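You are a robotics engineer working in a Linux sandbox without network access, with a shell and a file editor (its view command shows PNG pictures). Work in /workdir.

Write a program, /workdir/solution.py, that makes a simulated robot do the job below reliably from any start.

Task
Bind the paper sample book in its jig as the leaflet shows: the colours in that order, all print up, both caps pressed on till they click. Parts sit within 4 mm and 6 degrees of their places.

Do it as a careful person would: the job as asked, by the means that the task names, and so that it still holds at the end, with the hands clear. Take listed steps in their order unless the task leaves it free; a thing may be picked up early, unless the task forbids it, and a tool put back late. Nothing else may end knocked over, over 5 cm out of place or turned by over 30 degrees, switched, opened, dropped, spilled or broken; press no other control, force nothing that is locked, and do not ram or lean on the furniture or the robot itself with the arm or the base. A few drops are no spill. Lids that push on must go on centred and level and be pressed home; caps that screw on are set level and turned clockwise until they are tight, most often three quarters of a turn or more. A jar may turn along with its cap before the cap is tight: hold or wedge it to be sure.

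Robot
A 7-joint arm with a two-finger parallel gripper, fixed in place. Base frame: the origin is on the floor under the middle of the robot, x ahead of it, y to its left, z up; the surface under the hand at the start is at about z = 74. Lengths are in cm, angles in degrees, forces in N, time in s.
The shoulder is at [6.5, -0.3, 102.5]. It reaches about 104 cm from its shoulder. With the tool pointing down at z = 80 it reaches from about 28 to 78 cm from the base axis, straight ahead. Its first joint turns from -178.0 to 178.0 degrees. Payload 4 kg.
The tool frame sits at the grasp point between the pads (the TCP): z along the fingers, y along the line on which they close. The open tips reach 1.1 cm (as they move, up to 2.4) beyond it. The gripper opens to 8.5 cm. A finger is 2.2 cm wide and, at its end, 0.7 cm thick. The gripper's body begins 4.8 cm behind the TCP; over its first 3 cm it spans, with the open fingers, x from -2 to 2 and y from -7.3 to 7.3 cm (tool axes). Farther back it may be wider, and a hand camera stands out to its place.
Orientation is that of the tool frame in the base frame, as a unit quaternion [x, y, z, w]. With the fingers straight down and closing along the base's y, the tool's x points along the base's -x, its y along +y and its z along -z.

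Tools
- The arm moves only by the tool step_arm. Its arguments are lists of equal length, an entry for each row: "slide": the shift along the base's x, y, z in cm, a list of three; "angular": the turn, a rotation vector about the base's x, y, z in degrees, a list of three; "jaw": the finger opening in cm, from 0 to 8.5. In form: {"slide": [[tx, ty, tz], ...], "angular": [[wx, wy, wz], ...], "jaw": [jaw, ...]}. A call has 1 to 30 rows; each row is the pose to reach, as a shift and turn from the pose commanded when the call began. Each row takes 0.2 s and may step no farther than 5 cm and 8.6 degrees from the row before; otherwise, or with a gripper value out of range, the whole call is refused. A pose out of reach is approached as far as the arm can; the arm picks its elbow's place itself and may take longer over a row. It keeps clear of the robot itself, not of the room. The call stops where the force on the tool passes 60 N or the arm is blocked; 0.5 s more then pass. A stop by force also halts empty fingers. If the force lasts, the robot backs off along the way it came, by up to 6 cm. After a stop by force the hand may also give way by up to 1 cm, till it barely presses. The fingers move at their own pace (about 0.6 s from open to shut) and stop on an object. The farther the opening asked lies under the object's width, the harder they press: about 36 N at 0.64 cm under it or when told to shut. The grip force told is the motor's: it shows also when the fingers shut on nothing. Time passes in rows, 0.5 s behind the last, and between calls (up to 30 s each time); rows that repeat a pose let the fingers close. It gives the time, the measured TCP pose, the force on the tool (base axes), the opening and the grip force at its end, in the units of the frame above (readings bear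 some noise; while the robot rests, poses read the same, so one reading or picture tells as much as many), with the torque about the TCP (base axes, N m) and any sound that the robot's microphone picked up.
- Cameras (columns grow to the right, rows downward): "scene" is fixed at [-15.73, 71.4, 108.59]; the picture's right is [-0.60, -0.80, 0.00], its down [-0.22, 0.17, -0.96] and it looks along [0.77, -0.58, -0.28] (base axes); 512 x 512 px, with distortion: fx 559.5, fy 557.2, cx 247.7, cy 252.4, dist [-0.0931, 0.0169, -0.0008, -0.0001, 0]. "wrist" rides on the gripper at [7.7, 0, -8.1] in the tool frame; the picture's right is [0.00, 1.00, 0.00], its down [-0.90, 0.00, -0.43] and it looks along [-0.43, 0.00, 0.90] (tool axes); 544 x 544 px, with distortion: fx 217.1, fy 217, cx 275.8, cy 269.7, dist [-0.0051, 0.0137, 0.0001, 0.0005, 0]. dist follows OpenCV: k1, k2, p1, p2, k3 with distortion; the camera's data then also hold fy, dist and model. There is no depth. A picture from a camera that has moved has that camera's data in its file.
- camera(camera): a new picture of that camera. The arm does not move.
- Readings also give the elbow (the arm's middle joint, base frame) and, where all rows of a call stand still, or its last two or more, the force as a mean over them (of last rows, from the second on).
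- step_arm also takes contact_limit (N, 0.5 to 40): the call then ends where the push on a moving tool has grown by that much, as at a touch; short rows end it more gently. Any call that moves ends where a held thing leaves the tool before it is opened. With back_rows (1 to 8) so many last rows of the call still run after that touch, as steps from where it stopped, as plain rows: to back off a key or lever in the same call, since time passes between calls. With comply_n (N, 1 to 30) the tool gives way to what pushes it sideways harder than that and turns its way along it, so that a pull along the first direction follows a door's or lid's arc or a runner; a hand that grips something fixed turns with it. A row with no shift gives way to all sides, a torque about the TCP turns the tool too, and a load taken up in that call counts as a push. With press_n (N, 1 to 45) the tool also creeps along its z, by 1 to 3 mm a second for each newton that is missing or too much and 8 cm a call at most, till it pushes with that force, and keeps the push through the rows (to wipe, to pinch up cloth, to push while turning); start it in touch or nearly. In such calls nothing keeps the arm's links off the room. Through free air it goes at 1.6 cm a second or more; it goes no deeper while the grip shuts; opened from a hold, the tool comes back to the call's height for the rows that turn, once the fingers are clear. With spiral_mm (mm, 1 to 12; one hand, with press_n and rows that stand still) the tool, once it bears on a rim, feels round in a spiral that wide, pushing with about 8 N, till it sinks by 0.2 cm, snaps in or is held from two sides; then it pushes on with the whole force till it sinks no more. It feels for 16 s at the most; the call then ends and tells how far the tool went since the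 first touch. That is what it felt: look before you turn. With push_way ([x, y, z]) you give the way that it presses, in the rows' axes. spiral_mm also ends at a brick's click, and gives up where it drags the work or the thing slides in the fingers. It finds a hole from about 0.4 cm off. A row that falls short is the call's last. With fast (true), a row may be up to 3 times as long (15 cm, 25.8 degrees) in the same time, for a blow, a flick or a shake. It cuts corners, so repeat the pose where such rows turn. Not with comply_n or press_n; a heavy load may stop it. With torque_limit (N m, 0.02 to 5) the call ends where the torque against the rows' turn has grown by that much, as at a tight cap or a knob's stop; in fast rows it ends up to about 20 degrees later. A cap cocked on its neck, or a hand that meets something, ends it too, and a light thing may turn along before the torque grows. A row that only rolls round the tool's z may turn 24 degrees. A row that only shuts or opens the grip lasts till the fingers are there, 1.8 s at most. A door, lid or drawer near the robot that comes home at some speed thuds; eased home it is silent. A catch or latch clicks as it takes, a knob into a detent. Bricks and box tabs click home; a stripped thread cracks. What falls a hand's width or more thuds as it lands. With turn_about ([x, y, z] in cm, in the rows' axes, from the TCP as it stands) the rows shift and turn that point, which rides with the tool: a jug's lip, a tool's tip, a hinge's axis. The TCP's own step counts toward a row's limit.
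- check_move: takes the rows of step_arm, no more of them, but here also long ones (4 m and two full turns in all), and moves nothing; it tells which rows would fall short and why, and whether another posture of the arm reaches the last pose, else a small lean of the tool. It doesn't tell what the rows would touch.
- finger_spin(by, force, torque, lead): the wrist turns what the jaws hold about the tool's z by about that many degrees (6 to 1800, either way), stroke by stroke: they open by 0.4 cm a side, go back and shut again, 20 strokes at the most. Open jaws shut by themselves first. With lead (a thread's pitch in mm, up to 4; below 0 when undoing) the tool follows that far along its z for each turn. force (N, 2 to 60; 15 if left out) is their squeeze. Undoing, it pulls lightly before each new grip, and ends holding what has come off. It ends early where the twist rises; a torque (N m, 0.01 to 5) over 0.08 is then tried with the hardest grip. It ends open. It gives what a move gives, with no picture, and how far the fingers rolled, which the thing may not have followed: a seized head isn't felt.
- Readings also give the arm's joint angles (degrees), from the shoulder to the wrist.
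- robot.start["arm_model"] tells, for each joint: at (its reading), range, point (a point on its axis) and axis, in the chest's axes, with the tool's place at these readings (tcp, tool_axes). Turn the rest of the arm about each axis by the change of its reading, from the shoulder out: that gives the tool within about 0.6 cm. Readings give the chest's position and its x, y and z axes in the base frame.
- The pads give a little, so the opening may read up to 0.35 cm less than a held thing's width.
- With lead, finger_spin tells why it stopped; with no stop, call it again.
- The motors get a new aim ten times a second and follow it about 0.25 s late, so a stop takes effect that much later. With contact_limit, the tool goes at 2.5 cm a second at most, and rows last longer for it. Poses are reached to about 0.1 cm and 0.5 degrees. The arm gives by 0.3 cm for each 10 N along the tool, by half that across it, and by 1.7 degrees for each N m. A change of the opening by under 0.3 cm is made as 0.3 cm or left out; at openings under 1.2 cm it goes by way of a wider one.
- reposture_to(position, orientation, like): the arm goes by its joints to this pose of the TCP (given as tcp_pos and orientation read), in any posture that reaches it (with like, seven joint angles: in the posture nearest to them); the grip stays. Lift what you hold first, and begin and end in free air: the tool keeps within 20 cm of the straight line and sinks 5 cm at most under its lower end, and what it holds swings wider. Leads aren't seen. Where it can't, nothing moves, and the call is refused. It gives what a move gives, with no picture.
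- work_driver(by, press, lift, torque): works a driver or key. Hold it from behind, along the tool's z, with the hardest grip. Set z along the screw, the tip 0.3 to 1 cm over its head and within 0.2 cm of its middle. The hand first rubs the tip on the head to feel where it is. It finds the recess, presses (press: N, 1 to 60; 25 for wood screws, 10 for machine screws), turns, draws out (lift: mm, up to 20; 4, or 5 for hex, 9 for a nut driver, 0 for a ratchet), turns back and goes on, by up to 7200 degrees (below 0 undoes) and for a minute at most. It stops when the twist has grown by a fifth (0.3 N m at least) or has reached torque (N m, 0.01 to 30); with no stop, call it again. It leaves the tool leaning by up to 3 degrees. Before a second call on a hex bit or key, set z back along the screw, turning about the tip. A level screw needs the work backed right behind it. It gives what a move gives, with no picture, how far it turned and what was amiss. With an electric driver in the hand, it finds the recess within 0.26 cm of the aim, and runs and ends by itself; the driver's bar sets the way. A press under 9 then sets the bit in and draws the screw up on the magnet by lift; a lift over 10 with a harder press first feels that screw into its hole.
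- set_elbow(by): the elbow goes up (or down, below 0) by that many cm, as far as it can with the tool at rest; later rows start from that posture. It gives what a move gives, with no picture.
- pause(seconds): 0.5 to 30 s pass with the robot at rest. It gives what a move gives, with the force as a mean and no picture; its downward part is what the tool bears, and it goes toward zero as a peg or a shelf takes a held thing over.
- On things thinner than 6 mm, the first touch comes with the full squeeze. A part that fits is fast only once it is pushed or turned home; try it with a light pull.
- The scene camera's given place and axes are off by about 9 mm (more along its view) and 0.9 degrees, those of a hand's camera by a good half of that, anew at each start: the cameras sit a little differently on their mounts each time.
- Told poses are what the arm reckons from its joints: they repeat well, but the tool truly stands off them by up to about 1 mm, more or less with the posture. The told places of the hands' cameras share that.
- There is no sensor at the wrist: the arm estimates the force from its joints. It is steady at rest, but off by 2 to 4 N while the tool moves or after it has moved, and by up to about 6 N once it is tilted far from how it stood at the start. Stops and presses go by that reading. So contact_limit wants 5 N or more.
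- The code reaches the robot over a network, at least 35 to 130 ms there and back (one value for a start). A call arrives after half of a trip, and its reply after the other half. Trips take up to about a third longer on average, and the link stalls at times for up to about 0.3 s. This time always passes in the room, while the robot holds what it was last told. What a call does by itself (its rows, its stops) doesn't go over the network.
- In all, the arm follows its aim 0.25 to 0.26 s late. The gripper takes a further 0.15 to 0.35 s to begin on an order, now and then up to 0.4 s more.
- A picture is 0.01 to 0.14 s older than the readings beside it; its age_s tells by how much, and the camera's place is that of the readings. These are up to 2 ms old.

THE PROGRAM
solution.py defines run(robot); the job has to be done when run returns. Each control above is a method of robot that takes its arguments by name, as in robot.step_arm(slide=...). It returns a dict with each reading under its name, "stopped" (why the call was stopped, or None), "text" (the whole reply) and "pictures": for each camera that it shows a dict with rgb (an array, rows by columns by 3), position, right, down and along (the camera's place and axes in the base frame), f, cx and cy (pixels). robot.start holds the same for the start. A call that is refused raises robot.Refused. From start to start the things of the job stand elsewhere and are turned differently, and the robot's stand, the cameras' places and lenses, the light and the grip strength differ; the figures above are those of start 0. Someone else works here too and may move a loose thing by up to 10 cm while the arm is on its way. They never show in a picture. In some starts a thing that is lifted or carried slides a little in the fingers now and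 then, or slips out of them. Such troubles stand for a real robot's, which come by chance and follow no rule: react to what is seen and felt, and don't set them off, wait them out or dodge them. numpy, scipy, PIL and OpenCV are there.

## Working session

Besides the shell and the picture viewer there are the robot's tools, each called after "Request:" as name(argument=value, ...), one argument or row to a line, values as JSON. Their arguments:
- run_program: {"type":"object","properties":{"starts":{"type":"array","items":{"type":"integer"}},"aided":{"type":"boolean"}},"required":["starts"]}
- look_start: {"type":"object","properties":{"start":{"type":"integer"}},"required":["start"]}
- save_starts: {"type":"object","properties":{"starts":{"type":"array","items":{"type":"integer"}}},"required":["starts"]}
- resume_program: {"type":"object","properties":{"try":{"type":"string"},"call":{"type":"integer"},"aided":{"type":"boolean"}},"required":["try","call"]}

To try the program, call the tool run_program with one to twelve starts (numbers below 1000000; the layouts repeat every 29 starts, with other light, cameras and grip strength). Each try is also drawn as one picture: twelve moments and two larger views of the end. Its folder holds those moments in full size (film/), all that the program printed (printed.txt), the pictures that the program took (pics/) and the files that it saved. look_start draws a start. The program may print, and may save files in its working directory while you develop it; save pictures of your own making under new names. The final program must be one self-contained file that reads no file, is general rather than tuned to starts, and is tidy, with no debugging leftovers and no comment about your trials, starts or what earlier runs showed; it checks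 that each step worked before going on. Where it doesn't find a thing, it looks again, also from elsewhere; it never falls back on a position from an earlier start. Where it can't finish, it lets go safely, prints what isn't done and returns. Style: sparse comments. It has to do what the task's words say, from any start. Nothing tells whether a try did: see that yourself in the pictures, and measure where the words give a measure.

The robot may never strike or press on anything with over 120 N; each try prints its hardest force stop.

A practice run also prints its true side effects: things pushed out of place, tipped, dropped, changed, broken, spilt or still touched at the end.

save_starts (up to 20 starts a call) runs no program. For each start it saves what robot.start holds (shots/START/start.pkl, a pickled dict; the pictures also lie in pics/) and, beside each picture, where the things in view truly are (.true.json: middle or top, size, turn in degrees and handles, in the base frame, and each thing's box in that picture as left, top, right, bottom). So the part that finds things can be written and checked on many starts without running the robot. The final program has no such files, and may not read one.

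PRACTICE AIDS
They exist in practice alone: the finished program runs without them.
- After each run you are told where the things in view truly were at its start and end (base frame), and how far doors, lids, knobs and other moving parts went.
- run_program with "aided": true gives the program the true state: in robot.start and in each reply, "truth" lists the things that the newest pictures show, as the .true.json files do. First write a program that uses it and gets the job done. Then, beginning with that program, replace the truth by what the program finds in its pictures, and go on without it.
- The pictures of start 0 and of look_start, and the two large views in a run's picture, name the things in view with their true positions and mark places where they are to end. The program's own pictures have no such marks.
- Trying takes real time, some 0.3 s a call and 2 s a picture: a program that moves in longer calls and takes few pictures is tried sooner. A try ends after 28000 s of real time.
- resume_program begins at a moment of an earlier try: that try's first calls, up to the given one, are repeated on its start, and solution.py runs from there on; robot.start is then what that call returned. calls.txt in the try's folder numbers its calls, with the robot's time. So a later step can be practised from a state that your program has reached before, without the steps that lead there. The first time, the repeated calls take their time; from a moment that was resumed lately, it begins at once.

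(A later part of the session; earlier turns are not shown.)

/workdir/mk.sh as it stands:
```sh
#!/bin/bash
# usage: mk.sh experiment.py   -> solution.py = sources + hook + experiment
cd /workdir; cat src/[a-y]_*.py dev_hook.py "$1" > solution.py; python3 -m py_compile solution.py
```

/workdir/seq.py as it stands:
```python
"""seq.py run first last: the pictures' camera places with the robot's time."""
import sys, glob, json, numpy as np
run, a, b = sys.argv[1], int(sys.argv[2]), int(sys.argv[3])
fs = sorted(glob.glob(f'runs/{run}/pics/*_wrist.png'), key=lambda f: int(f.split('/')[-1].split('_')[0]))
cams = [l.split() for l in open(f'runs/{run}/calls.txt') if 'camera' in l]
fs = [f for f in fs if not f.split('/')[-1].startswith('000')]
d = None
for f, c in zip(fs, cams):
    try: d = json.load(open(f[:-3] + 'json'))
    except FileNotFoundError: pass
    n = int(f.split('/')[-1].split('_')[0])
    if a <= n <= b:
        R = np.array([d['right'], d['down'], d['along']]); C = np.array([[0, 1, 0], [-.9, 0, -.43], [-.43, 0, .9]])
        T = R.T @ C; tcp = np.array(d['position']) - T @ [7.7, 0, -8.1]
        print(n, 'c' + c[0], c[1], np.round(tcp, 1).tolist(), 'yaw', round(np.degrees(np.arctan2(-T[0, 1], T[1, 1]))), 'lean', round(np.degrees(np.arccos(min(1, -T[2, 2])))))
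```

Request:
run_program(
  starts=[140,141,142,143,144,145,146,147,148,157,168,179],
)

```text
start 140: the program ran to its end; ended at 736 s after 546 calls; force stops 0; side effects: none; picture: runs/042_start140/film.png
truly, at the start (base frame, cm): binding jig middle [47.7, 20.6, 76.3], turned -115.0 degrees; grey punched board middle [34.0, 29.1, 76.0], turned -45.0 degrees; purple sample pad middle [78.2, -1.7, 76.2], turned -45.0 degrees; blue sample pad middle [36.1, 53.8, 76.2], turned -45.0 degrees; green sample pad middle [73.6, 16.3, 76.2], turned -45.0 degrees; yellow sample pad middle [22.7, 40.4, 76.2], turned -45.0 degrees; orange sample pad middle [66.9, 9.6, 76.2], turned -45.0 degrees; red sample pad middle [40.7, 35.8, 76.2], turned -45.0 degrees; pink sample pad middle [84.9, 5.0, 76.2], turned -45.0 degrees; white sample pad middle [29.4, 47.1, 76.2], turned -45.0 degrees; black title board middle [47.4, 42.5, 76.0], turned -45.0 degrees; brass binding post middle [58.8, 3.6, 79.0], turned -45.0 degrees; brass binding post middle [63.0, -0.6, 79.0], turned -45.0 degrees; brass post cap middle [56.9, 10.3, 75.8], turned 113.0 degrees; brass post cap middle [64.2, 4.9, 75.8], turned 63.0 degrees; sample book board middle [53.8, 22.7, 74.9], turned -45.0 degrees
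truly, at the end (base frame, cm): binding jig middle [47.7, 20.6, 76.3], turned -115.0 degrees; grey punched board middle [47.7, 20.6, 77.5], turned -115.0 degrees; purple sample pad middle [47.7, 20.6, 78.0], turned -115.0 degrees; blue sample pad middle [47.6, 20.6, 78.7], turned -115.0 degrees; green sample pad middle [47.7, 20.7, 79.4], turned -115.0 degrees; yellow sample pad middle [47.6, 20.7, 80.1], turned -115.0 degrees; orange sample pad middle [47.7, 20.7, 80.8], turned -115.0 degrees; red sample pad middle [47.7, 20.7, 81.5], turned -115.0 degrees; pink sample pad middle [47.7, 20.7, 82.2], turned -116.0 degrees; white sample pad middle [47.7, 20.7, 82.9], turned -115.0 degrees; black title board middle [47.7, 20.7, 83.4], turned -116.0 degrees; brass post cap middle [51.6, 25.0, 84.3], turned 116.0 degrees; brass post cap middle [48.5, 26.4, 84.3], turned 106.0 degrees; sample book board middle [53.8, 22.7, 74.9], turned -45.0 degrees
The book is bound.

start 141: the program ran to its end; ended at 749 s after 542 calls; force stops 0; side effects: none; picture: runs/042_start141/film.png
truly, at the start (base frame, cm): binding jig middle [62.0, 27.1, 76.3], turned 29.0 degrees; grey punched board middle [34.0, 29.1, 76.0], turned -45.0 degrees; purple sample pad middle [78.2, -1.7, 76.2], turned -45.0 degrees; blue sample pad middle [36.1, 53.8, 76.2], turned -45.0 degrees; green sample pad middle [73.6, 16.3, 76.2], turned -45.0 degrees; yellow sample pad middle [22.7, 40.4, 76.2], turned -45.0 degrees; orange sample pad middle [66.9, 9.6, 76.2], turned -45.0 degrees; red sample pad middle [40.7, 35.8, 76.2], turned -45.0 degrees; pink sample pad middle [84.9, 5.0, 76.2], turned -45.0 degrees; white sample pad middle [29.4, 47.1, 76.2], turned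 -45.0 degrees; black title board middle [47.4, 42.5, 76.0], turned -45.0 degrees; brass binding post middle [58.8, 3.6, 79.0], turned -45.0 degrees; brass binding post middle [63.0, -0.6, 79.0], turned -45.0 degrees; brass post cap middle [59.5, -4.0, 75.8], turned 139.0 degrees; brass post cap middle [57.8, 13.6, 75.8], turned 124.0 degrees; sample book board middle [53.8, 22.7, 74.9], turned -45.0 degrees
truly, at the end (base frame, cm): binding jig middle [62.0, 27.1, 76.3], turned 29.0 degrees; grey punched board middle [62.0, 27.2, 77.5], turned 28.0 degrees; purple sample pad middle [62.0, 27.1, 78.0], turned 28.0 degrees; blue sample pad middle [62.1, 27.1, 78.7], turned 28.0 degrees; green sample pad middle [62.1, 27.1, 79.4], turned 28.0 degrees; yellow sample pad middle [62.1, 27.2, 80.1], turned 29.0 degrees; orange sample pad middle [62.1, 27.2, 80.8], turned 29.0 degrees; red sample pad middle [62.1, 27.2, 81.5], turned 29.0 degrees; pink sample pad middle [62.1, 27.2, 82.2], turned 29.0 degrees; white sample pad middle [62.1, 27.2, 82.9], turned 28.0 degrees; black title board middle [62.1, 27.2, 83.4], turned 28.0 degrees; brass post cap middle [58.0, 23.0, 84.3], turned 168.0 degrees; brass post cap middle [56.4, 26.0, 84.3], turned 107.0 degrees; sample book board middle [53.8, 22.7, 74.9], turned -45.0 degrees; sample book leaflet middle [71.4, 54.6, 87.3], turned -38.0 degrees
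truly, parts that move: brown mailer right inner wall turns from 90 (shut) to 0 (open) degrees: -0 at the start, -0 to -0 on the way, -0 at the end
The book is bound.

start 142: the program ran to its end; ended at 963 s after 649 calls; force stops 0; side effects: none; picture: runs/042_start142/film.png
truly, at the start (base frame, cm): binding jig middle [48.9, 14.1, 76.3], turned 52.0 degrees; grey punched board middle [34.0, 22.0, 76.0], turned -45.0 degrees; purple sample pad middle [78.2, -8.8, 76.2], turned -45.0 degrees; blue sample pad middle [36.1, 46.7, 76.2], turned -45.0 degrees; green sample pad middle [73.6, 9.3, 76.2], turned -45.0 degrees; yellow sample pad middle [22.7, 33.3, 76.2], turned -45.0 degrees; orange sample pad middle [66.9, 2.5, 76.2], turned -45.0 degrees; red sample pad middle [40.7, 28.7, 76.2], turned -45.0 degrees; pink sample pad middle [84.9, -2.1, 76.2], turned -45.0 degrees; white sample pad middle [29.4, 40.0, 76.2], turned -45.0 degrees; black title board middle [47.4, 35.4, 76.0], turned -45.0 degrees; brass binding post middle [58.8, -3.5, 79.0], turned -45.0 degrees; brass binding post middle [63.0, -7.7, 79.0], turned -45.0 degrees; brass post cap middle [59.6, -11.0, 75.8], turned -173.0 degrees; brass post cap middle [86.3, 4.9, 75.8], turned 18.0 degrees; sample book board middle [53.8, 15.6, 74.9], turned -45.0 degrees
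truly, at the end (base frame, cm): binding jig middle [48.9, 14.1, 76.3], turned 52.0 degrees; grey punched board middle [48.9, 14.2, 77.5], turned 53.0 degrees; purple sample pad middle [48.9, 14.2, 78.0], turned 53.0 degrees; blue sample pad middle [48.9, 14.2, 78.7], turned 53.0 degrees; green sample pad middle [48.9, 14.1, 79.4], turned 53.0 degrees; yellow sample pad middle [48.9, 14.1, 80.1], turned 53.0 degrees; orange sample pad middle [48.9, 14.1, 80.8], turned 53.0 degrees; red sample pad middle [48.9, 14.1, 81.5], turned 52.0 degrees; pink sample pad middle [48.9, 14.1, 82.2], turned 53.0 degrees; white sample pad middle [48.9, 14.1, 82.9], turned 52.0 degrees; black title board middle [48.9, 14.1, 83.4], turned 52.0 degrees; brass post cap middle [44.2, 10.7, 84.3], turned -160.0 degrees; brass post cap middle [46.9, 8.7, 84.3], turned 77.0 degrees; sample book board middle [53.8, 15.6, 74.9], turned -45.0 degrees
first cap: it is not where it was
The book is bound.

start 143: the program ran to its end; ended at 1062 s after 742 calls; force stops 0; side effects: none; picture: runs/042_start143/film.png
truly, at the start (base frame, cm): binding jig middle [53.2, 20.2, 76.3], turned -133.0 degrees; grey punched board middle [34.0, 29.1, 76.0], turned -45.0 degrees; purple sample pad middle [78.2, -1.7, 76.2], turned -45.0 degrees; blue sample pad middle [36.1, 53.8, 76.2], turned -45.0 degrees; green sample pad middle [73.6, 16.3, 76.2], turned -45.0 degrees; yellow sample pad middle [22.7, 40.4, 76.2], turned -45.0 degrees; orange sample pad middle [66.9, 9.6, 76.2], turned -45.0 degrees; red sample pad middle [40.7, 35.8, 76.2], turned -45.0 degrees; pink sample pad middle [84.9, 5.0, 76.2], turned -45.0 degrees; white sample pad middle [29.4, 47.1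, 76.2], turned -45.0 degrees; black title board middle [47.4, 42.5, 76.0], turned -45.0 degrees; brass binding post middle [58.8, 3.6, 79.0], turned -45.0 degrees; brass binding post middle [63.0, -0.6, 79.0], turned -45.0 degrees; brass post cap middle [57.3, 0.6, 75.8], turned 24.0 degrees; brass post cap middle [69.9, -17.3, 74.6], turned -135.0 degrees
truly, at the end (base frame, cm): binding jig middle [53.2, 20.2, 76.3], turned -133.0 degrees; grey punched board middle [53.3, 20.2, 77.5], turned -133.0 degrees; purple sample pad middle [53.3, 20.2, 78.0], turned -133.0 degrees; blue sample pad middle [53.3, 20.2, 78.7], turned -133.0 degrees; green sample pad middle [53.3, 20.2, 79.4], turned -133.0 degrees; yellow sample pad middle [53.3, 20.2, 80.1], turned -133.0 degrees; orange sample pad middle [53.3, 20.2, 80.8], turned -133.0 degrees; red sample pad middle [53.3, 20.2, 81.5], turned -133.0 degrees; pink sample pad middle [53.3, 20.2, 82.2], turned -133.0 degrees; white sample pad middle [53.4, 20.2, 82.9], turned -133.0 degrees; black title board middle [53.4, 20.2, 83.4], turned -133.0 degrees; brass post cap middle [58.4, 23.1, 84.3], turned -28.0 degrees; brass post cap middle [55.8, 25.5, 84.3], turned 28.0 degrees; sample book board middle [53.8, 22.7, 74.9], turned -45.0 degrees; sample book leaflet middle [73.0, 48.1, 87.3], turned -56.0 degrees
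grey: it slipped out of the fingers
first cap: it slipped out of the fingers
The book is bound.

start 144: the program ran to its end; ended at 1047 s after 712 calls; force stops 0; side effects: none; picture: runs/042_start144/film.png
truly, at the start (base frame, cm): binding jig middle [49.9, 10.3, 76.3], turned -50.0 degrees; grey punched board middle [34.0, 22.0, 76.0], turned -45.0 degrees; purple sample pad middle [78.2, -8.8, 76.2], turned -45.0 degrees; blue sample pad middle [36.1, 46.7, 76.2], turned -45.0 degrees; green sample pad middle [73.6, 9.3, 76.2], turned -45.0 degrees; yellow sample pad middle [22.7, 33.3, 76.2], turned -45.0 degrees; orange sample pad middle [66.9, 2.5, 76.2], turned -45.0 degrees; red sample pad middle [40.7, 28.7, 76.2], turned -45.0 degrees; pink sample pad middle [84.9, -2.1, 76.2], turned -45.0 degrees; white sample pad middle [29.4, 40.0, 76.2], turned -45.0 degrees; black title board middle [47.4, 35.4, 76.0], turned -45.0 degrees; brass binding post middle [58.8, -3.5, 79.0], turned -45.0 degrees; brass binding post middle [63.0, -7.7, 79.0], turned -45.0 degrees; brass post cap middle [51.8, -5.9, 74.8], turned -43.0 degrees; brass post cap middle [84.9, 6.3, 75.8], turned 21.0 degrees; sample book board middle [53.8, 15.6, 74.9], turned -45.0 degrees
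truly, at the end (base frame, cm): binding jig middle [49.9, 10.3, 76.3], turned -50.0 degrees; grey punched board middle [50.0, 10.3, 77.5], turned -49.0 degrees; purple sample pad middle [50.0, 10.3, 78.0], turned -49.0 degrees; blue sample pad middle [50.0, 10.3, 78.7], turned -49.0 degrees; green sample pad middle [50.0, 10.3, 79.4], turned -50.0 degrees; yellow sample pad middle [50.0, 10.3, 80.1], turned -50.0 degrees; orange sample pad middle [50.0, 10.3, 80.8], turned -50.0 degrees; red sample pad middle [50.0, 10.3, 81.5], turned -50.0 degrees; pink sample pad middle [50.0, 10.3, 82.2], turned -50.0 degrees; white sample pad middle [50.0, 10.3, 82.9], turned -50.0 degrees; black title board middle [50.0, 10.3, 83.4], turned -50.0 degrees; brass post cap middle [47.7, 15.6, 84.3], turned 136.0 degrees; brass post cap middle [45.1, 13.4, 84.3], turned -17.0 degrees; sample book board middle [53.8, 15.6, 74.9], turned -45.0 degrees
purple: it slipped out of the fingers
first cap: it slipped out of the fingers
second cap: it slipped out of the fingers
The book is bound.

start 145: the program ran to its end; ended at 784 s after 579 calls; force stops 0; side effects: none; picture: runs/042_start145/film.png
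truly, at the start (base frame, cm): binding jig middle [53.5, 16.7, 76.3], turned -96.0 degrees; grey punched board middle [37.5, 25.5, 76.0], turned -45.0 degrees; purple sample pad middle [81.7, -5.2, 76.2], turned -45.0 degrees; blue sample pad middle [39.7, 50.3, 76.2], turned -45.0 degrees; green sample pad middle [77.1, 12.8, 76.2], turned -45.0 degrees; yellow sample pad middle [26.2, 36.8, 76.2], turned -45.0 degrees; orange sample pad middle [70.4, 6.1, 76.2], turned -45.0 degrees; red sample pad middle [44.3, 32.2, 76.2], turned -45.0 degrees; pink sample pad middle [88.5, 1.5, 76.2], turned -45.0 degrees; white sample pad middle [33.0, 43.6, 76.2], turned -45.0 degrees; black title board middle [51.0, 39.0, 76.0], turned -45.0 degrees; brass binding post middle [62.3, 0.1, 79.0], turned -45.0 degrees; brass binding post middle [66.5, -4.2, 79.0], turned -45.0 degrees; brass post cap middle [74.1, -21.8, 74.6], turned -100.0 degrees; brass post cap middle [67.0, 0.0, 75.8], turned 2.0 degrees; address label middle [15.1, 72.4, 81.6], turned -45.0 degrees
truly, at the end (base frame, cm): binding jig middle [53.5, 16.7, 76.3], turned -96.0 degrees; grey punched board middle [53.5, 16.7, 77.5], turned -97.0 degrees; purple sample pad middle [53.4, 16.7, 78.0], turned -97.0 degrees; blue sample pad middle [53.5, 16.7, 78.7], turned -97.0 degrees; green sample pad middle [53.4, 16.8, 79.4], turned -97.0 degrees; yellow sample pad middle [53.5, 16.7, 80.1], turned -97.0 degrees; orange sample pad middle [53.4, 16.7, 80.8], turned -97.0 degrees; red sample pad middle [53.5, 16.7, 81.5], turned -96.0 degrees; pink sample pad middle [53.5, 16.8, 82.2], turned -97.0 degrees; white sample pad middle [53.5, 16.8, 82.9], turned -96.0 degrees; black title board middle [53.5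, 16.8, 83.4], turned -96.0 degrees; brass post cap middle [52.4, 22.4, 84.3], turned -117.0 degrees; brass post cap middle [55.8, 22.0, 84.3], turned -19.0 degrees; sample book board middle [57.3, 19.2, 74.9], turned -45.0 degrees
truly, parts that move: brown mailer right inner wall turns from 90 (shut) to 0 (open) degrees: -0 at the start, -0 to -0 on the way, -0 at the end
The book is bound.

start 146: the program ran to its end; ended at 3026 s after 1698 calls; force stops 0; side effects: none; picture: runs/042_start146/film.png
truly, at the start (base frame, cm): binding jig middle [68.2, 18.9, 76.3], turned -137.0 degrees; grey punched board middle [41.1, 22.0, 76.0], turned -45.0 degrees; purple sample pad middle [85.3, -8.8, 76.2], turned -45.0 degrees; blue sample pad middle [43.2, 46.7, 76.2], turned -45.0 degrees; green sample pad middle [80.7, 9.3, 76.2], turned -45.0 degrees; yellow sample pad middle [29.8, 33.3, 76.2], turned -45.0 degrees; orange sample pad middle [74.0, 2.5, 76.2], turned -45.0 degrees; red sample pad middle [47.8, 28.7, 76.2], turned -45.0 degrees; pink sample pad middle [92.0, -2.1, 76.2], turned -45.0 degrees; white sample pad middle [36.5, 40.0, 76.2], turned -45.0 degrees; black title board middle [54.5, 35.4, 76.0], turned -45.0 degrees; brass binding post middle [65.8, -3.5, 79.0], turned -45.0 degrees; brass binding post middle [70.1, -7.7, 79.0], turned -45.0 degrees; brass post cap middle [77.7, -17.6, 75.8], turned 138.0 degrees; brass post cap middle [75.2, -6.3, 75.8], turned 166.0 degrees; sample book board middle [60.9, 15.6, 74.9], turned -45.0 degrees
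truly, at the end (base frame, cm): binding jig middle [68.3, 18.9, 76.3], turned -137.0 degrees; grey punched board middle [68.3, 18.9, 77.5], turned -137.0 degrees; purple sample pad middle [68.3, 18.8, 78.0], turned -137.0 degrees; blue sample pad middle [68.3, 18.9, 78.7], turned -136.0 degrees; green sample pad middle [68.3, 18.9, 79.4], turned -136.0 degrees; yellow sample pad middle [68.6, 18.6, 80.1], turned -134.0 degrees; orange sample pad middle [68.6, 18.5, 80.8], turned -133.0 degrees; red sample pad middle [68.7, 18.5, 81.5], turned -133.0 degrees; pink sample pad middle [68.7, 18.5, 82.2], turned -132.0 degrees; white sample pad middle [68.7, 18.5, 82.9], turned -132.0 degrees; black title board middle [63.3, 23.3, 76.5], turned -137.0 degrees; brass binding post middle [73.6, 21.4, 80.6], turned -38.0 degrees; brass binding post middle [71.2, 23.8, 80.6], turned -18.0 degrees; brass post cap middle [77.7, -17.6, 75.8], turned 138.0 degrees; brass post cap middle [75.2, -6.3, 75.8], turned 166.0 degrees; sample book board middle [60.9, 15.6, 74.9], turned -45.0 degrees
black: it slipped out of the fingers
black: there is no way to grip it
black: there is no way to grip it
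black: there is no way to grip it
black: there is no way to grip it
black: there is no way to grip it
black: there is no way to grip it
black: there is no way to grip it
black: there is no way to grip it
black: there is no way to grip it
black: there is no way to grip it
black: there is no way to grip it
black: there is no way to grip it
black: there is no way to grip it
Gave up: there is no way to grip it. Not done: black, first cap, second cap.

start 147: the program ran to its end; ended at 934 s after 664 calls; force stops 0; side effects: none; picture: runs/042_start147/film.png
truly, at the start (base frame, cm): binding jig middle [65.0, 32.2, 76.2], turned -134.0 degrees; grey punched board middle [41.1, 29.1, 76.0], turned -45.0 degrees; purple sample pad middle [85.3, -1.7, 76.2], turned -45.0 degrees; blue sample pad middle [43.2, 53.8, 76.2], turned -45.0 degrees; green sample pad middle [80.7, 16.3, 76.2], turned -45.0 degrees; yellow sample pad middle [29.8, 40.4, 76.2], turned -45.0 degrees; orange sample pad middle [74.0, 9.6, 76.2], turned -45.0 degrees; red sample pad middle [47.8, 35.8, 76.2], turned -45.0 degrees; pink sample pad middle [92.0, 5.0, 76.2], turned -45.0 degrees; white sample pad middle [36.5, 47.1, 76.2], turned -45.0 degrees; black title board middle [54.5, 42.5, 76.0], turned -45.0 degrees; brass binding post middle [65.8, 3.6, 79.0], turned -45.0 degrees; brass binding post middle [70.1, -0.6, 79.0], turned -45.0 degrees; brass post cap middle [60.1, 1.4, 75.8], turned 48.0 degrees; address label middle [18.7, 75.9, 81.6], turned -45.0 degrees; brown mailer right inner wall middle [7.8, 70.6, 74.1], turned to -0.0 degrees (shut 90.0, open 0.0)
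truly, at the end (base frame, cm): binding jig middle [65.0, 32.2, 76.2], turned -134.0 degrees; grey punched board middle [65.0, 32.2, 77.4], turned -134.0 degrees; purple sample pad middle [65.1, 32.3, 77.9], turned -134.0 degrees; blue sample pad middle [65.1, 32.3, 78.6], turned -134.0 degrees; green sample pad middle [65.1, 32.3, 79.3], turned -134.0 degrees; yellow sample pad middle [65.1, 32.3, 80.0], turned -134.0 degrees; orange sample pad middle [65.1, 32.3, 80.7], turned -134.0 degrees; red sample pad middle [65.0, 32.3, 81.4], turned -134.0 degrees; pink sample pad middle [65.0, 32.3, 82.1], turned -134.0 degrees; white sample pad middle [65.0, 32.3, 82.8], turned -134.0 degrees; black title board middle [65.0, 32.3, 83.3], turned -134.0 degrees; brass post cap middle [67.7, 37.5, 84.1], turned -47.0 degrees; brass post cap middle [70.2, 35.1, 84.1], turned 30.0 degrees; sample book board middle [60.9, 22.7, 74.9], turned -45.0 degrees; sample book leaflet middle [89.3, 47.3, 87.3], turned -46.0 degrees
truly, parts that move: brown mailer right inner wall turns from 90 (shut) to 0 (open) degrees: -0 at the start, -0 to -0 on the way, -0 at the end
green: it slipped out of the fingers
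pink: it slipped out of the fingers
The book is bound.

start 148: the program ran to its end; ended at 869 s after 613 calls; force stops 0; side effects: none; picture: runs/042_start148/film.png
truly, at the start (base frame, cm): binding jig middle [58.2, 32.5, 76.3], turned 40.0 degrees; grey punched board middle [37.5, 32.6, 76.0], turned -45.0 degrees; purple sample pad middle [81.7, 1.8, 76.2], turned -45.0 degrees; blue sample pad middle [39.7, 57.3, 76.2], turned -45.0 degrees; green sample pad middle [77.1, 19.9, 76.2], turned -45.0 degrees; yellow sample pad middle [26.2, 43.9, 76.2], turned -45.0 degrees; orange sample pad middle [70.4, 13.2, 76.2], turned -45.0 degrees; red sample pad middle [44.3, 39.3, 76.2], turned -45.0 degrees; pink sample pad middle [88.5, 8.6, 76.2], turned -45.0 degrees; white sample pad middle [33.0, 50.6, 76.2], turned -45.0 degrees; black title board middle [51.0, 46.0, 76.0], turned -45.0 degrees; brass binding post middle [62.3, 7.1, 79.0], turned -45.0 degrees; brass binding post middle [66.5, 2.9, 79.0], turned -45.0 degrees; brass post cap middle [74.7, 29.8, 75.8], turned 155.0 degrees; brass post cap middle [54.1, 14.8, 75.8], turned -93.0 degrees; sample book board middle [57.3, 26.2, 74.9], turned -45.0 degrees
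truly, at the end (base frame, cm): binding jig middle [58.2, 32.5, 76.3], turned 40.0 degrees; grey punched board middle [58.2, 32.5, 77.5], turned 40.0 degrees; purple sample pad middle [58.3, 32.5, 78.0], turned 41.0 degrees; blue sample pad middle [58.2, 32.5, 78.7], turned 41.0 degrees; green sample pad middle [58.3, 32.5, 79.4], turned 41.0 degrees; yellow sample pad middle [58.3, 32.5, 80.1], turned 41.0 degrees; orange sample pad middle [58.3, 32.5, 80.8], turned 40.0 degrees; red sample pad middle [58.3, 32.5, 81.5], turned 40.0 degrees; pink sample pad middle [58.3, 32.5, 82.2], turned 40.0 degrees; white sample pad middle [58.3, 32.6, 82.9], turned 40.0 degrees; black title board middle [58.3, 32.6, 83.4], turned 40.0 degrees; brass post cap middle [55.1, 27.6, 84.3], turned 160.0 degrees; brass post cap middle [52.9, 30.2, 84.3], turned -123.0 degrees; sample book board middle [57.3, 26.2, 74.9], turned -45.0 degrees
purple: it slipped out of the fingers
purple: the purple leaf is not on the posts
The book is bound.

start 157: the program ran to its end; ended at 831 s after 601 calls; force stops 0; side effects: none; picture: runs/042_start157/film.png
truly, at the start (base frame, cm): binding jig middle [67.8, 32.7, 76.2], turned -123.0 degrees; grey punched board middle [37.5, 32.6, 76.0], turned -45.0 degrees; purple sample pad middle [81.7, 1.8, 76.2], turned -45.0 degrees; blue sample pad middle [39.7, 57.3, 76.2], turned -45.0 degrees; green sample pad middle [77.1, 19.9, 76.2], turned -45.0 degrees; yellow sample pad middle [26.2, 43.9, 76.2], turned -45.0 degrees; orange sample pad middle [70.4, 13.2, 76.2], turned -45.0 degrees; red sample pad middle [44.3, 39.3, 76.2], turned -45.0 degrees; pink sample pad middle [88.5, 8.6, 76.2], turned -45.0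 degrees; white sample pad middle [33.0, 50.6, 76.2], turned -45.0 degrees; black title board middle [51.0, 46.0, 76.0], turned -45.0 degrees; brass binding post middle [62.3, 7.1, 79.0], turned -45.0 degrees; brass binding post middle [66.5, 2.9, 79.0], turned -45.0 degrees; brass post cap middle [63.5, 19.7, 75.8], turned -54.0 degrees; brass post cap middle [62.5, -1.4, 75.8], turned 67.0 degrees; sample book board middle [57.3, 26.2, 74.9], turned -45.0 degrees
truly, at the end (base frame, cm): binding jig middle [67.8, 32.7, 76.2], turned -123.0 degrees; grey punched board middle [67.8, 32.8, 77.4], turned -123.0 degrees; purple sample pad middle [67.9, 32.8, 77.9], turned -123.0 degrees; blue sample pad middle [67.8, 32.8, 78.6], turned -124.0 degrees; green sample pad middle [67.9, 32.7, 79.3], turned -123.0 degrees; yellow sample pad middle [67.9, 32.8, 80.0], turned -123.0 degrees; orange sample pad middle [67.9, 32.7, 80.7], turned -123.0 degrees; red sample pad middle [67.8, 32.8, 81.4], turned -124.0 degrees; pink sample pad middle [67.7, 32.8, 82.1], turned -124.0 degrees; white sample pad middle [67.8, 32.8, 82.8], turned -124.0 degrees; black title board middle [67.8, 32.8, 83.3], turned -124.0 degrees; brass post cap middle [72.3, 36.5, 84.0], turned -30.0 degrees; brass post cap middle [69.5, 38.4, 84.1], turned 114.0 degrees; sample book board middle [57.3, 26.2, 74.9], turned -45.0 degrees; sample book leaflet middle [82.7, 54.4, 87.3], turned -58.0 degrees
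The book is bound.

start 168: the program ran to its end; ended at 758 s after 539 calls; force stops 0; side effects: none; picture: runs/042_start168/film.png
truly, at the start (base frame, cm): binding jig middle [50.6, 15.4, 76.3], turned -130.0 degrees; grey punched board middle [30.5, 25.5, 76.0], turned -45.0 degrees; purple sample pad middle [74.7, -5.2, 76.2], turned -45.0 degrees; blue sample pad middle [32.6, 50.3, 76.2], turned -45.0 degrees; green sample pad middle [70.1, 12.8, 76.2], turned -45.0 degrees; yellow sample pad middle [19.2, 36.8, 76.2], turned -45.0 degrees; orange sample pad middle [63.4, 6.1, 76.2], turned -45.0 degrees; red sample pad middle [37.2, 32.2, 76.2], turned -45.0 degrees; pink sample pad middle [81.4, 1.5, 76.2], turned -45.0 degrees; white sample pad middle [25.9, 43.6, 76.2], turned -45.0 degrees; black title board middle [43.9, 39.0, 76.0], turned -45.0 degrees; brass binding post middle [55.2, 0.1, 79.0], turned -45.0 degrees; brass binding post middle [59.5, -4.2, 79.0], turned -45.0 degrees; brass post cap middle [55.1, -4.0, 75.8], turned -45.0 degrees; sample book board middle [50.3, 19.2, 74.9], turned -45.0 degrees
truly, at the end (base frame, cm): binding jig middle [50.6, 15.4, 76.3], turned -130.0 degrees; grey punched board middle [50.6, 15.4, 77.5], turned -130.0 degrees; purple sample pad middle [50.6, 15.4, 78.0], turned -130.0 degrees; blue sample pad middle [50.7, 15.5, 78.7], turned -130.0 degrees; green sample pad middle [50.7, 15.5, 79.4], turned -130.0 degrees; yellow sample pad middle [50.7, 15.5, 80.1], turned -130.0 degrees; orange sample pad middle [50.7, 15.5, 80.8], turned -130.0 degrees; red sample pad middle [50.6, 15.6, 81.5], turned -131.0 degrees; pink sample pad middle [50.7, 15.5, 82.2], turned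 -130.0 degrees; white sample pad middle [50.7, 15.5, 82.9], turned -130.0 degrees; black title board middle [50.7, 15.5, 83.4], turned -130.0 degrees; brass post cap middle [55.6, 18.6, 84.3], turned -95.0 degrees; brass post cap middle [53.0, 20.8, 84.3], turned -90.0 degrees; sample book board middle [50.3, 19.2, 74.9], turned -45.0 degrees
truly, parts that move: brown mailer right inner wall turns from 90 (shut) to 0 (open) degrees: -0 at the start, -0 to -0 on the way, -0 at the end
The book is bound.

start 179: the program ran to its end; ended at 1263 s after 815 calls; force stops 0; side effects: none; picture: runs/042_start179/film.png
truly, at the start (base frame, cm): binding jig middle [57.9, 38.7, 76.3], turned -151.0 degrees; grey punched board middle [30.5, 39.7, 76.0], turned -45.0 degrees; purple sample pad middle [74.7, 8.9, 76.2], turned -45.0 degrees; blue sample pad middle [32.6, 64.4, 76.2], turned -45.0 degrees; green sample pad middle [70.1, 26.9, 76.2], turned -45.0 degrees; yellow sample pad middle [19.2, 51.0, 76.2], turned -45.0 degrees; orange sample pad middle [63.4, 20.2, 76.2], turned -45.0 degrees; red sample pad middle [37.2, 46.4, 76.2], turned -45.0 degrees; pink sample pad middle [81.4, 15.6, 76.2], turned -45.0 degrees; white sample pad middle [25.9, 57.7, 76.2], turned -45.0 degrees; black title board middle [43.9, 53.1, 76.0], turned -45.0 degrees; brass binding post middle [55.2, 14.2, 79.0], turned -45.0 degrees; brass binding post middle [59.5, 10.0, 79.0], turned -45.0 degrees; brass post cap middle [61.5, -2.7, 74.8], turned 121.0 degrees; brass post cap middle [34.3, 23.8, 74.6], turned -106.0 degrees; sample book board middle [50.3, 33.3, 74.9], turned -45.0 degrees
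truly, at the end (base frame, cm): binding jig middle [57.9, 38.7, 76.3], turned -151.0 degrees; grey punched board middle [58.0, 38.7, 77.5], turned -151.0 degrees; purple sample pad middle [57.9, 38.7, 78.0], turned -151.0 degrees; blue sample pad middle [58.0, 38.7, 78.7], turned -151.0 degrees; green sample pad middle [58.0, 38.6, 79.4], turned -150.0 degrees; yellow sample pad middle [58.0, 38.6, 80.1], turned -150.0 degrees; orange sample pad middle [58.0, 38.7, 80.8], turned -150.0 degrees; red sample pad middle [58.0, 38.7, 81.5], turned -150.0 degrees; pink sample pad middle [58.0, 38.6, 82.2], turned -150.0 degrees; white sample pad middle [58.0, 38.7, 82.9], turned -150.0 degrees; black title board middle [58.0, 38.7, 83.4], turned -150.0 degrees; brass post cap middle [62.0, 42.9, 84.3], turned 9.0 degrees; brass post cap middle [63.6, 39.9, 84.3], turned 27.0 degrees; sample book board middle [50.3, 33.3, 74.9], turned -45.0 degrees; sample book leaflet middle [69.7, 59.6, 87.3], turned -42.0 degrees
second cap: something is in the way of the fingers
second cap: it is not where it was
The book is bound.
```

```bash
cd /workdir && cmp solution.py final_v4.py && echo same; python3 seq.py 042_start146 520 900 | awk '{printf "%s %s %s%s%s y%s l%s | ", $1,$2,$4,$5,$6,$8,$10; if (NR%3==0) printf "\n"}'; sed -n '/# Leaves/,/def thread/p' src/h_job.py; sed -n 40,53p src/a_head.py
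```

```text
same
521 c478 [54.5,35.3,80.0] y-45 l4 | 527 c483 [54.5,35.3,79.5] y-45 l4 | 534 c490 [63.0,30.1,92.5] y128 l38 | 
536 c492 [63.2,18.6,96.4] y-162 l15 | 538 c494 [69.8,8.9,92.5] y-92 l38 | 541 c497 [56.3,30.9,99.2] y128 l38 | 
543 c499 [58.0,16.5,104.0] y-162 l16 | 545 c501 [65.0,3.7,99.3] y-93 l38 | 550 c505 [56.1,30.5,86.3] y133 l32 | 
554 c509 [57.5,20.6,87.4] y-158 l11 | 572 c526 [53.1,34.3,91.3] y132 l38 | 574 c528 [55.9,20.0,95.9] y-158 l16 | 
576 c530 [63.7,7.7,91.2] y-88 l38 | 579 c533 [56.2,30.5,86.4] y133 l32 | 597 c550 [53.1,34.3,91.2] y132 l38 | 
599 c552 [55.8,20.0,95.9] y-158 l16 | 601 c554 [63.7,7.7,91.2] y-88 l38 | 604 c557 [56.1,30.5,86.3] y133 l32 | 
622 c574 [53.1,34.2,91.2] y132 l39 | 624 c576 [55.9,19.9,95.9] y-158 l16 | 626 c578 [63.7,7.7,91.2] y-88 l38 | 
629 c581 [56.2,30.4,86.3] y133 l32 | 632 c584 [63.0,30.1,92.5] y128 l38 | 634 c586 [63.3,18.6,96.4] y-162 l16 | 
636 c588 [69.9,8.9,92.4] y-92 l38 | 639 c591 [53.2,34.2,91.2] y132 l38 | 641 c593 [55.9,19.9,95.9] y-158 l16 | 
644 c595 [63.8,7.7,91.2] y-88 l38 | 647 c598 [56.3,30.4,86.4] y133 l31 | 651 c602 [57.5,20.6,87.4] y-158 l11 | 
668 c619 [53.2,34.3,91.2] y132 l38 | 671 c621 [55.9,20.0,95.9] y-158 l15 | 673 c623 [63.8,7.8,91.2] y-88 l38 | 
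676 c626 [56.2,30.4,86.3] y133 l31 | 693 c643 [53.2,34.2,91.2] y132 l38 | 695 c645 [55.9,20.0,95.9] y-158 l16 | 
697 c647 [63.8,7.7,91.2] y-88 l38 | 701 c650 [56.3,30.4,86.3] y133 l31 | 718 c667 [53.1,34.3,91.2] y132 l38 | 
720 c669 [55.9,19.9,95.9] y-158 l16 | 722 c671 [63.7,7.7,91.2] y-88 l38 | 725 c674 [56.2,30.5,86.3] y133 l32 | 
729 c677 [63.0,30.2,92.5] y128 l38 | 731 c679 [63.3,18.5,96.4] y-162 l16 | 733 c681 [69.9,8.9,92.5] y-92 l38 | 
736 c684 [53.1,34.2,91.2] y132 l38 | 738 c686 [55.9,19.9,95.9] y-158 l16 | 740 c688 [63.7,7.7,91.2] y-88 l38 | 
743 c691 [56.3,30.4,86.5] y133 l31 | 747 c695 [57.6,20.6,87.4] y-158 l11 | 765 c712 [53.1,34.2,91.2] y132 l38 | 
767 c714 [55.9,19.8,95.9] y-158 l16 | 769 c716 [63.7,7.6,91.2] y-88 l38 | 772 c719 [56.3,30.3,86.5] y133 l31 | 
789 c736 [53.0,34.2,91.1] y132 l38 | 792 c738 [55.8,20.0,95.9] y-158 l15 | 794 c740 [63.7,7.7,91.1] y-89 l38 | 
797 c743 [56.1,30.4,86.3] y133 l31 | 814 c760 [53.2,34.2,91.2] y132 l39 | 816 c762 [55.9,19.9,95.9] y-158 l16 | 
818 c764 [63.8,7.7,91.1] y-88 l38 | 821 c767 [56.2,30.6,86.3] y133 l32 | 825 c770 [63.1,30.1,92.5] y128 l38 | 
827 c772 [63.4,18.6,96.4] y-162 l16 | 829 c774 [70.0,8.8,92.5] y-92 l39 | 832 c777 [53.2,34.2,91.2] y132 l38 | 
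834 c779 [55.9,20.0,95.8] y-158 l16 | 836 c781 [63.8,7.7,91.2] y-88 l39 | 839 c784 [56.1,30.4,86.3] y133 l32 | 
843 c788 [57.6,20.6,87.4] y-158 l11 | 861 c805 [53.1,34.2,91.2] y132 l38 | 863 c807 [55.9,19.9,95.9] y-158 l16 | 
865 c809 [63.8,7.7,91.1] y-88 l38 | 868 c812 [56.2,30.3,86.4] y133 l31 | 885 c829 [53.1,34.2,91.2] y132 l38 | 
887 c831 [55.9,20.0,95.9] y-158 l15 | 889 c833 [63.7,7.7,91.2] y-89 l38 | 892 c836 [56.1,30.5,86.3] y133 l32 | 
    # Leaves

    def over_posts(self, leaf, z):
        """The leaf's pose with its holes over the tips and its underside at z, as square to the jig as they allow."""
        tips = self.bench.tips
        yaw = yaw_of(tips[0] - tips[1]) - 90
        R = turn([0, 0, yaw + np.clip(wrap(yaw_of(self.bench.jig[1][:, 0]) - yaw), -1.5, 1.5)])
        return at_height(tips.mean(0) - HOLE_X * R[:, 0], z + leaf.plate.height), R

    def can_thread(self, leaf, held, spare):
        tools = [compose(self.over_posts(leaf, z), inverse(held)) for z in (self.bench.tip_z + 1.5, self.bench.book_z)]
        return all(self.arm.reaches(*tool, spare=spare) for tool in tools)

    def lay_leaf(self, leaf):
        bench = self.bench

        def grip_with(tilts, spare):
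            return self.choose(leaf, leaf.grips((0,), tilts), lambda held: self.can_thread(leaf, held, spare))

        def plan():
            return grip_with((0, 12, 24), 1.5) or grip_with((0, 12, 24, 36), 0.3)

        if gap(spot(leaf.pose, HOLE_X), bench.tips.mean(0)) < 0.4 and leaf.pose[0][2] < bench.tip_z:
            return self.seat(leaf)
        for _ in range(3):
            if not self.face_down(leaf):
                break
            self.restage_leaf(leaf, flip=True)
        else:
            raise Trouble(f'the {leaf.name} leaf lies print down')
        if not plan():
            self.restage_leaf(leaf, flip=False)
        self.pick(leaf, plan)
        self.watch_held()
        self.thread(leaf)
        self.seat(leaf)

    def face_down(self, leaf):
        """Whether a leaf that has been in the hand no longer shows its print."""
        if leaf is not self.last_held:
            return False
        contrast = print_contrast(self.bench.view_of(leaf.pose[0], 17), leaf.pose)
        print('contrast', leaf.name, contrast, leaf.contrast)
        return contrast < 0.42 * leaf.contrast

    def leaf_parking(self, leaf, held, flip):
        """A tool pose that lays the held leaf on free rails or, to flip it, stands it past upright at their end."""
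        bench = self.bench
        outline = on_plate(level(0.15 * UP), np.linspace(-7, 7, 15), np.linspace(-4.4, 4.4, 9))
        options = []
        for slot in bench.slots:
            if gap(slot[0], self.arm.kinematics.shoulder) > REACH - 4 or not bench.free(slot, outline, 0.2, but=leaf):
                continue
            for cost, way in enumerate((slot, reversed_pose(slot))):
                poses = [raised(way, leaf.plate.height + 0.1)]
                if flip:
                    poses = [(spot(way, -5.0 * end, 0, 6.1), way[1] @ turn([0, 105 * end, 0])) for end in (1, -1)]
                cost += gap(slot[0], bench.jig[0]) / 20
                options += [(cost + 20 * drop, compose(raised(pose, drop), inverse(held)))
                            for pose in poses for drop in (0, 0.5, 1) if leaf.in_hand or not drop]
        return self.choose(leaf, [(cost, tool) for cost, tool in options if tool[1][2, 2] < -0.4])

    def restage_leaf(self, leaf, flip):
        """Takes the leaf in any way that reaches it and lays it down near the robot, turned over if asked."""
        def plan():
            yaws = [way + skew for way in (180, 0) for skew in (0, 6, -6, 12, -12)]
            grips = leaf.grips(yaws, (15, 30, 40, 48, 55, 62))
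            return self.choose(leaf, grips, lambda held: self.leaf_parking(leaf, leaf.gripped(held), flip))

        flip = flip and bool(plan())
        self.free_up(leaf, plan)
        self.pick(leaf, plan)
        self.watch_held()
        choice = self.leaf_parking(leaf, self.held, flip)
        if not choice:
            raise Trouble(f'there is no place to lay the {leaf.name} leaf down')
        pose = compose(choice[0], self.held)
        self.carry(self.tool_for(raised(pose, 2)), spare=2.5)
        self.watch_held()
        self.arm.move(*self.tool_for(raised(pose, 1)))
        self.arm.touch(self.arm.p[2] - 1.6)
        self.release(choice[1])
        leaf.pose = raised(pose, -0.1)
        if pose[0][2] > self.bench.tray_z + RAIL.height + leaf.plate.height + 0.4:
            self.bench.locate(leaf)

    def thread(self, leaf):
    round: bool = False


PAD = Plate(13.5, 5.6, 0.7, 0.36)
BOARD = Plate(13.5, 5.6, 0.3, 0.36)
JIG = Plate(18.0, 9.0, 2.2, 0.86)
TRAY = Plate(84.0, 32.0, 1.2)
RAIL = Plate(0.7, 9.5, 0.7)
HOLDER = Plate(2.8, 2.8, 0.7)
LEAFLET_ZONE = Plate(84.0, 20.0, 27.0)
RAIL_X, SOCKET_DEPTH = 3.7, 0.6
HOLES = np.array([[HOLE_X, HOLE_Y, 0.0], [HOLE_X, -HOLE_Y, 0.0]])
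```

View /workdir/runs/042_start146/film.png

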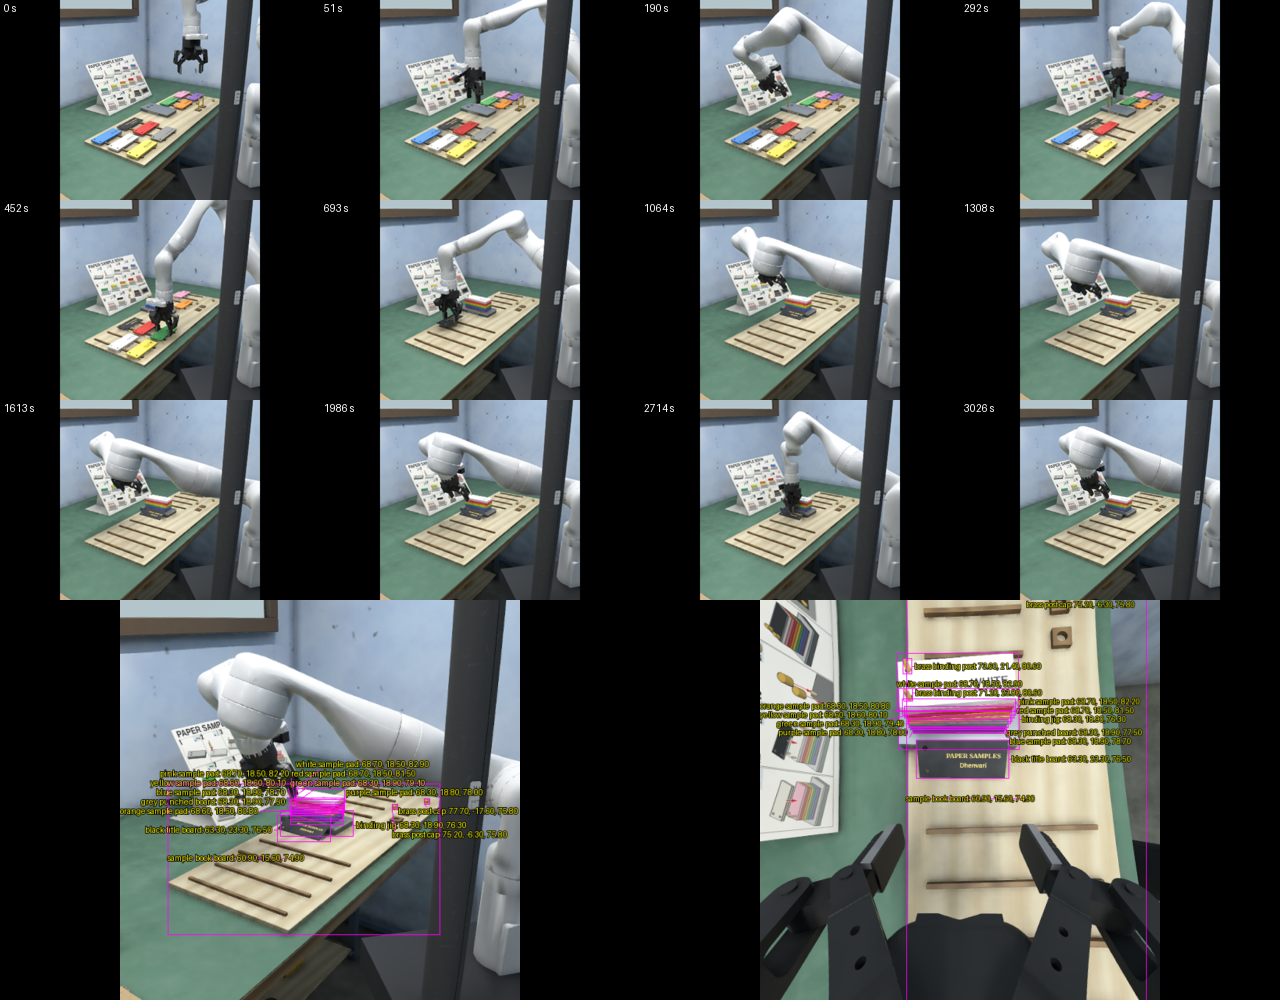

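```bash
cd /workdir && cp -r src src_v8 && cat > exp/lim.py <<'EOF'
ATTEMPTS = 2
EOF
AT='[63.3,23.3,76.5]' python3 mkres.py 042_start146 534 'black' exp/lim.py
```

```text
resume at call 489
```

Request:
resume_program(
  try="042_start146",
  call=489,
  aided=true,
)

```text
start 146: the program ran to its end; ended at 883 s after 93 calls; force stops 0; side effects: none; picture: runs/043_start146/film.png
truly, at the start (base frame, cm): binding jig middle [68.2, 18.9, 76.3], turned -137.0 degrees; grey punched board middle [41.1, 22.0, 76.0], turned -45.0 degrees; purple sample pad middle [85.3, -8.8, 76.2], turned -45.0 degrees; blue sample pad middle [43.2, 46.7, 76.2], turned -45.0 degrees; green sample pad middle [80.7, 9.3, 76.2], turned -45.0 degrees; yellow sample pad middle [29.8, 33.3, 76.2], turned -45.0 degrees; orange sample pad middle [74.0, 2.5, 76.2], turned -45.0 degrees; red sample pad middle [47.8, 28.7, 76.2], turned -45.0 degrees; pink sample pad middle [92.0, -2.1, 76.2], turned -45.0 degrees; white sample pad middle [36.5, 40.0, 76.2], turned -45.0 degrees; black title board middle [54.5, 35.4, 76.0], turned -45.0 degrees; brass binding post middle [65.8, -3.5, 79.0], turned -45.0 degrees; brass binding post middle [70.1, -7.7, 79.0], turned -45.0 degrees; brass post cap middle [77.7, -17.6, 75.8], turned 138.0 degrees; brass post cap middle [75.2, -6.3, 75.8], turned 166.0 degrees; sample book board middle [60.9, 15.6, 74.9], turned -45.0 degrees
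truly, at the end (base frame, cm): binding jig middle [68.2, 18.9, 76.3], turned -137.0 degrees; grey punched board middle [68.3, 18.9, 77.5], turned -137.0 degrees; purple sample pad middle [68.3, 18.9, 78.0], turned -137.0 degrees; blue sample pad middle [68.3, 18.9, 78.7], turned -137.0 degrees; green sample pad middle [68.3, 18.9, 79.4], turned -137.0 degrees; yellow sample pad middle [68.4, 18.8, 80.1], turned -136.0 degrees; orange sample pad middle [68.4, 18.8, 80.8], turned -136.0 degrees; red sample pad middle [68.5, 18.7, 81.5], turned -135.0 degrees; pink sample pad middle [68.6, 18.7, 82.2], turned -135.0 degrees; white sample pad middle [68.7, 18.5, 82.9], turned -132.0 degrees; black title board middle [63.4, 23.0, 76.6], turned -137.0 degrees; brass binding post middle [73.6, 21.4, 80.6], turned -38.0 degrees; brass binding post middle [71.2, 23.9, 80.6], turned -19.0 degrees; brass post cap middle [77.7, -17.6, 75.8], turned 138.0 degrees; brass post cap middle [75.2, -6.3, 75.8], turned 166.0 degrees; sample book board middle [60.9, 15.6, 74.9], turned -45.0 degrees
black: resumed
black: there is no way to grip it
FAILED there is no way to grip it
```

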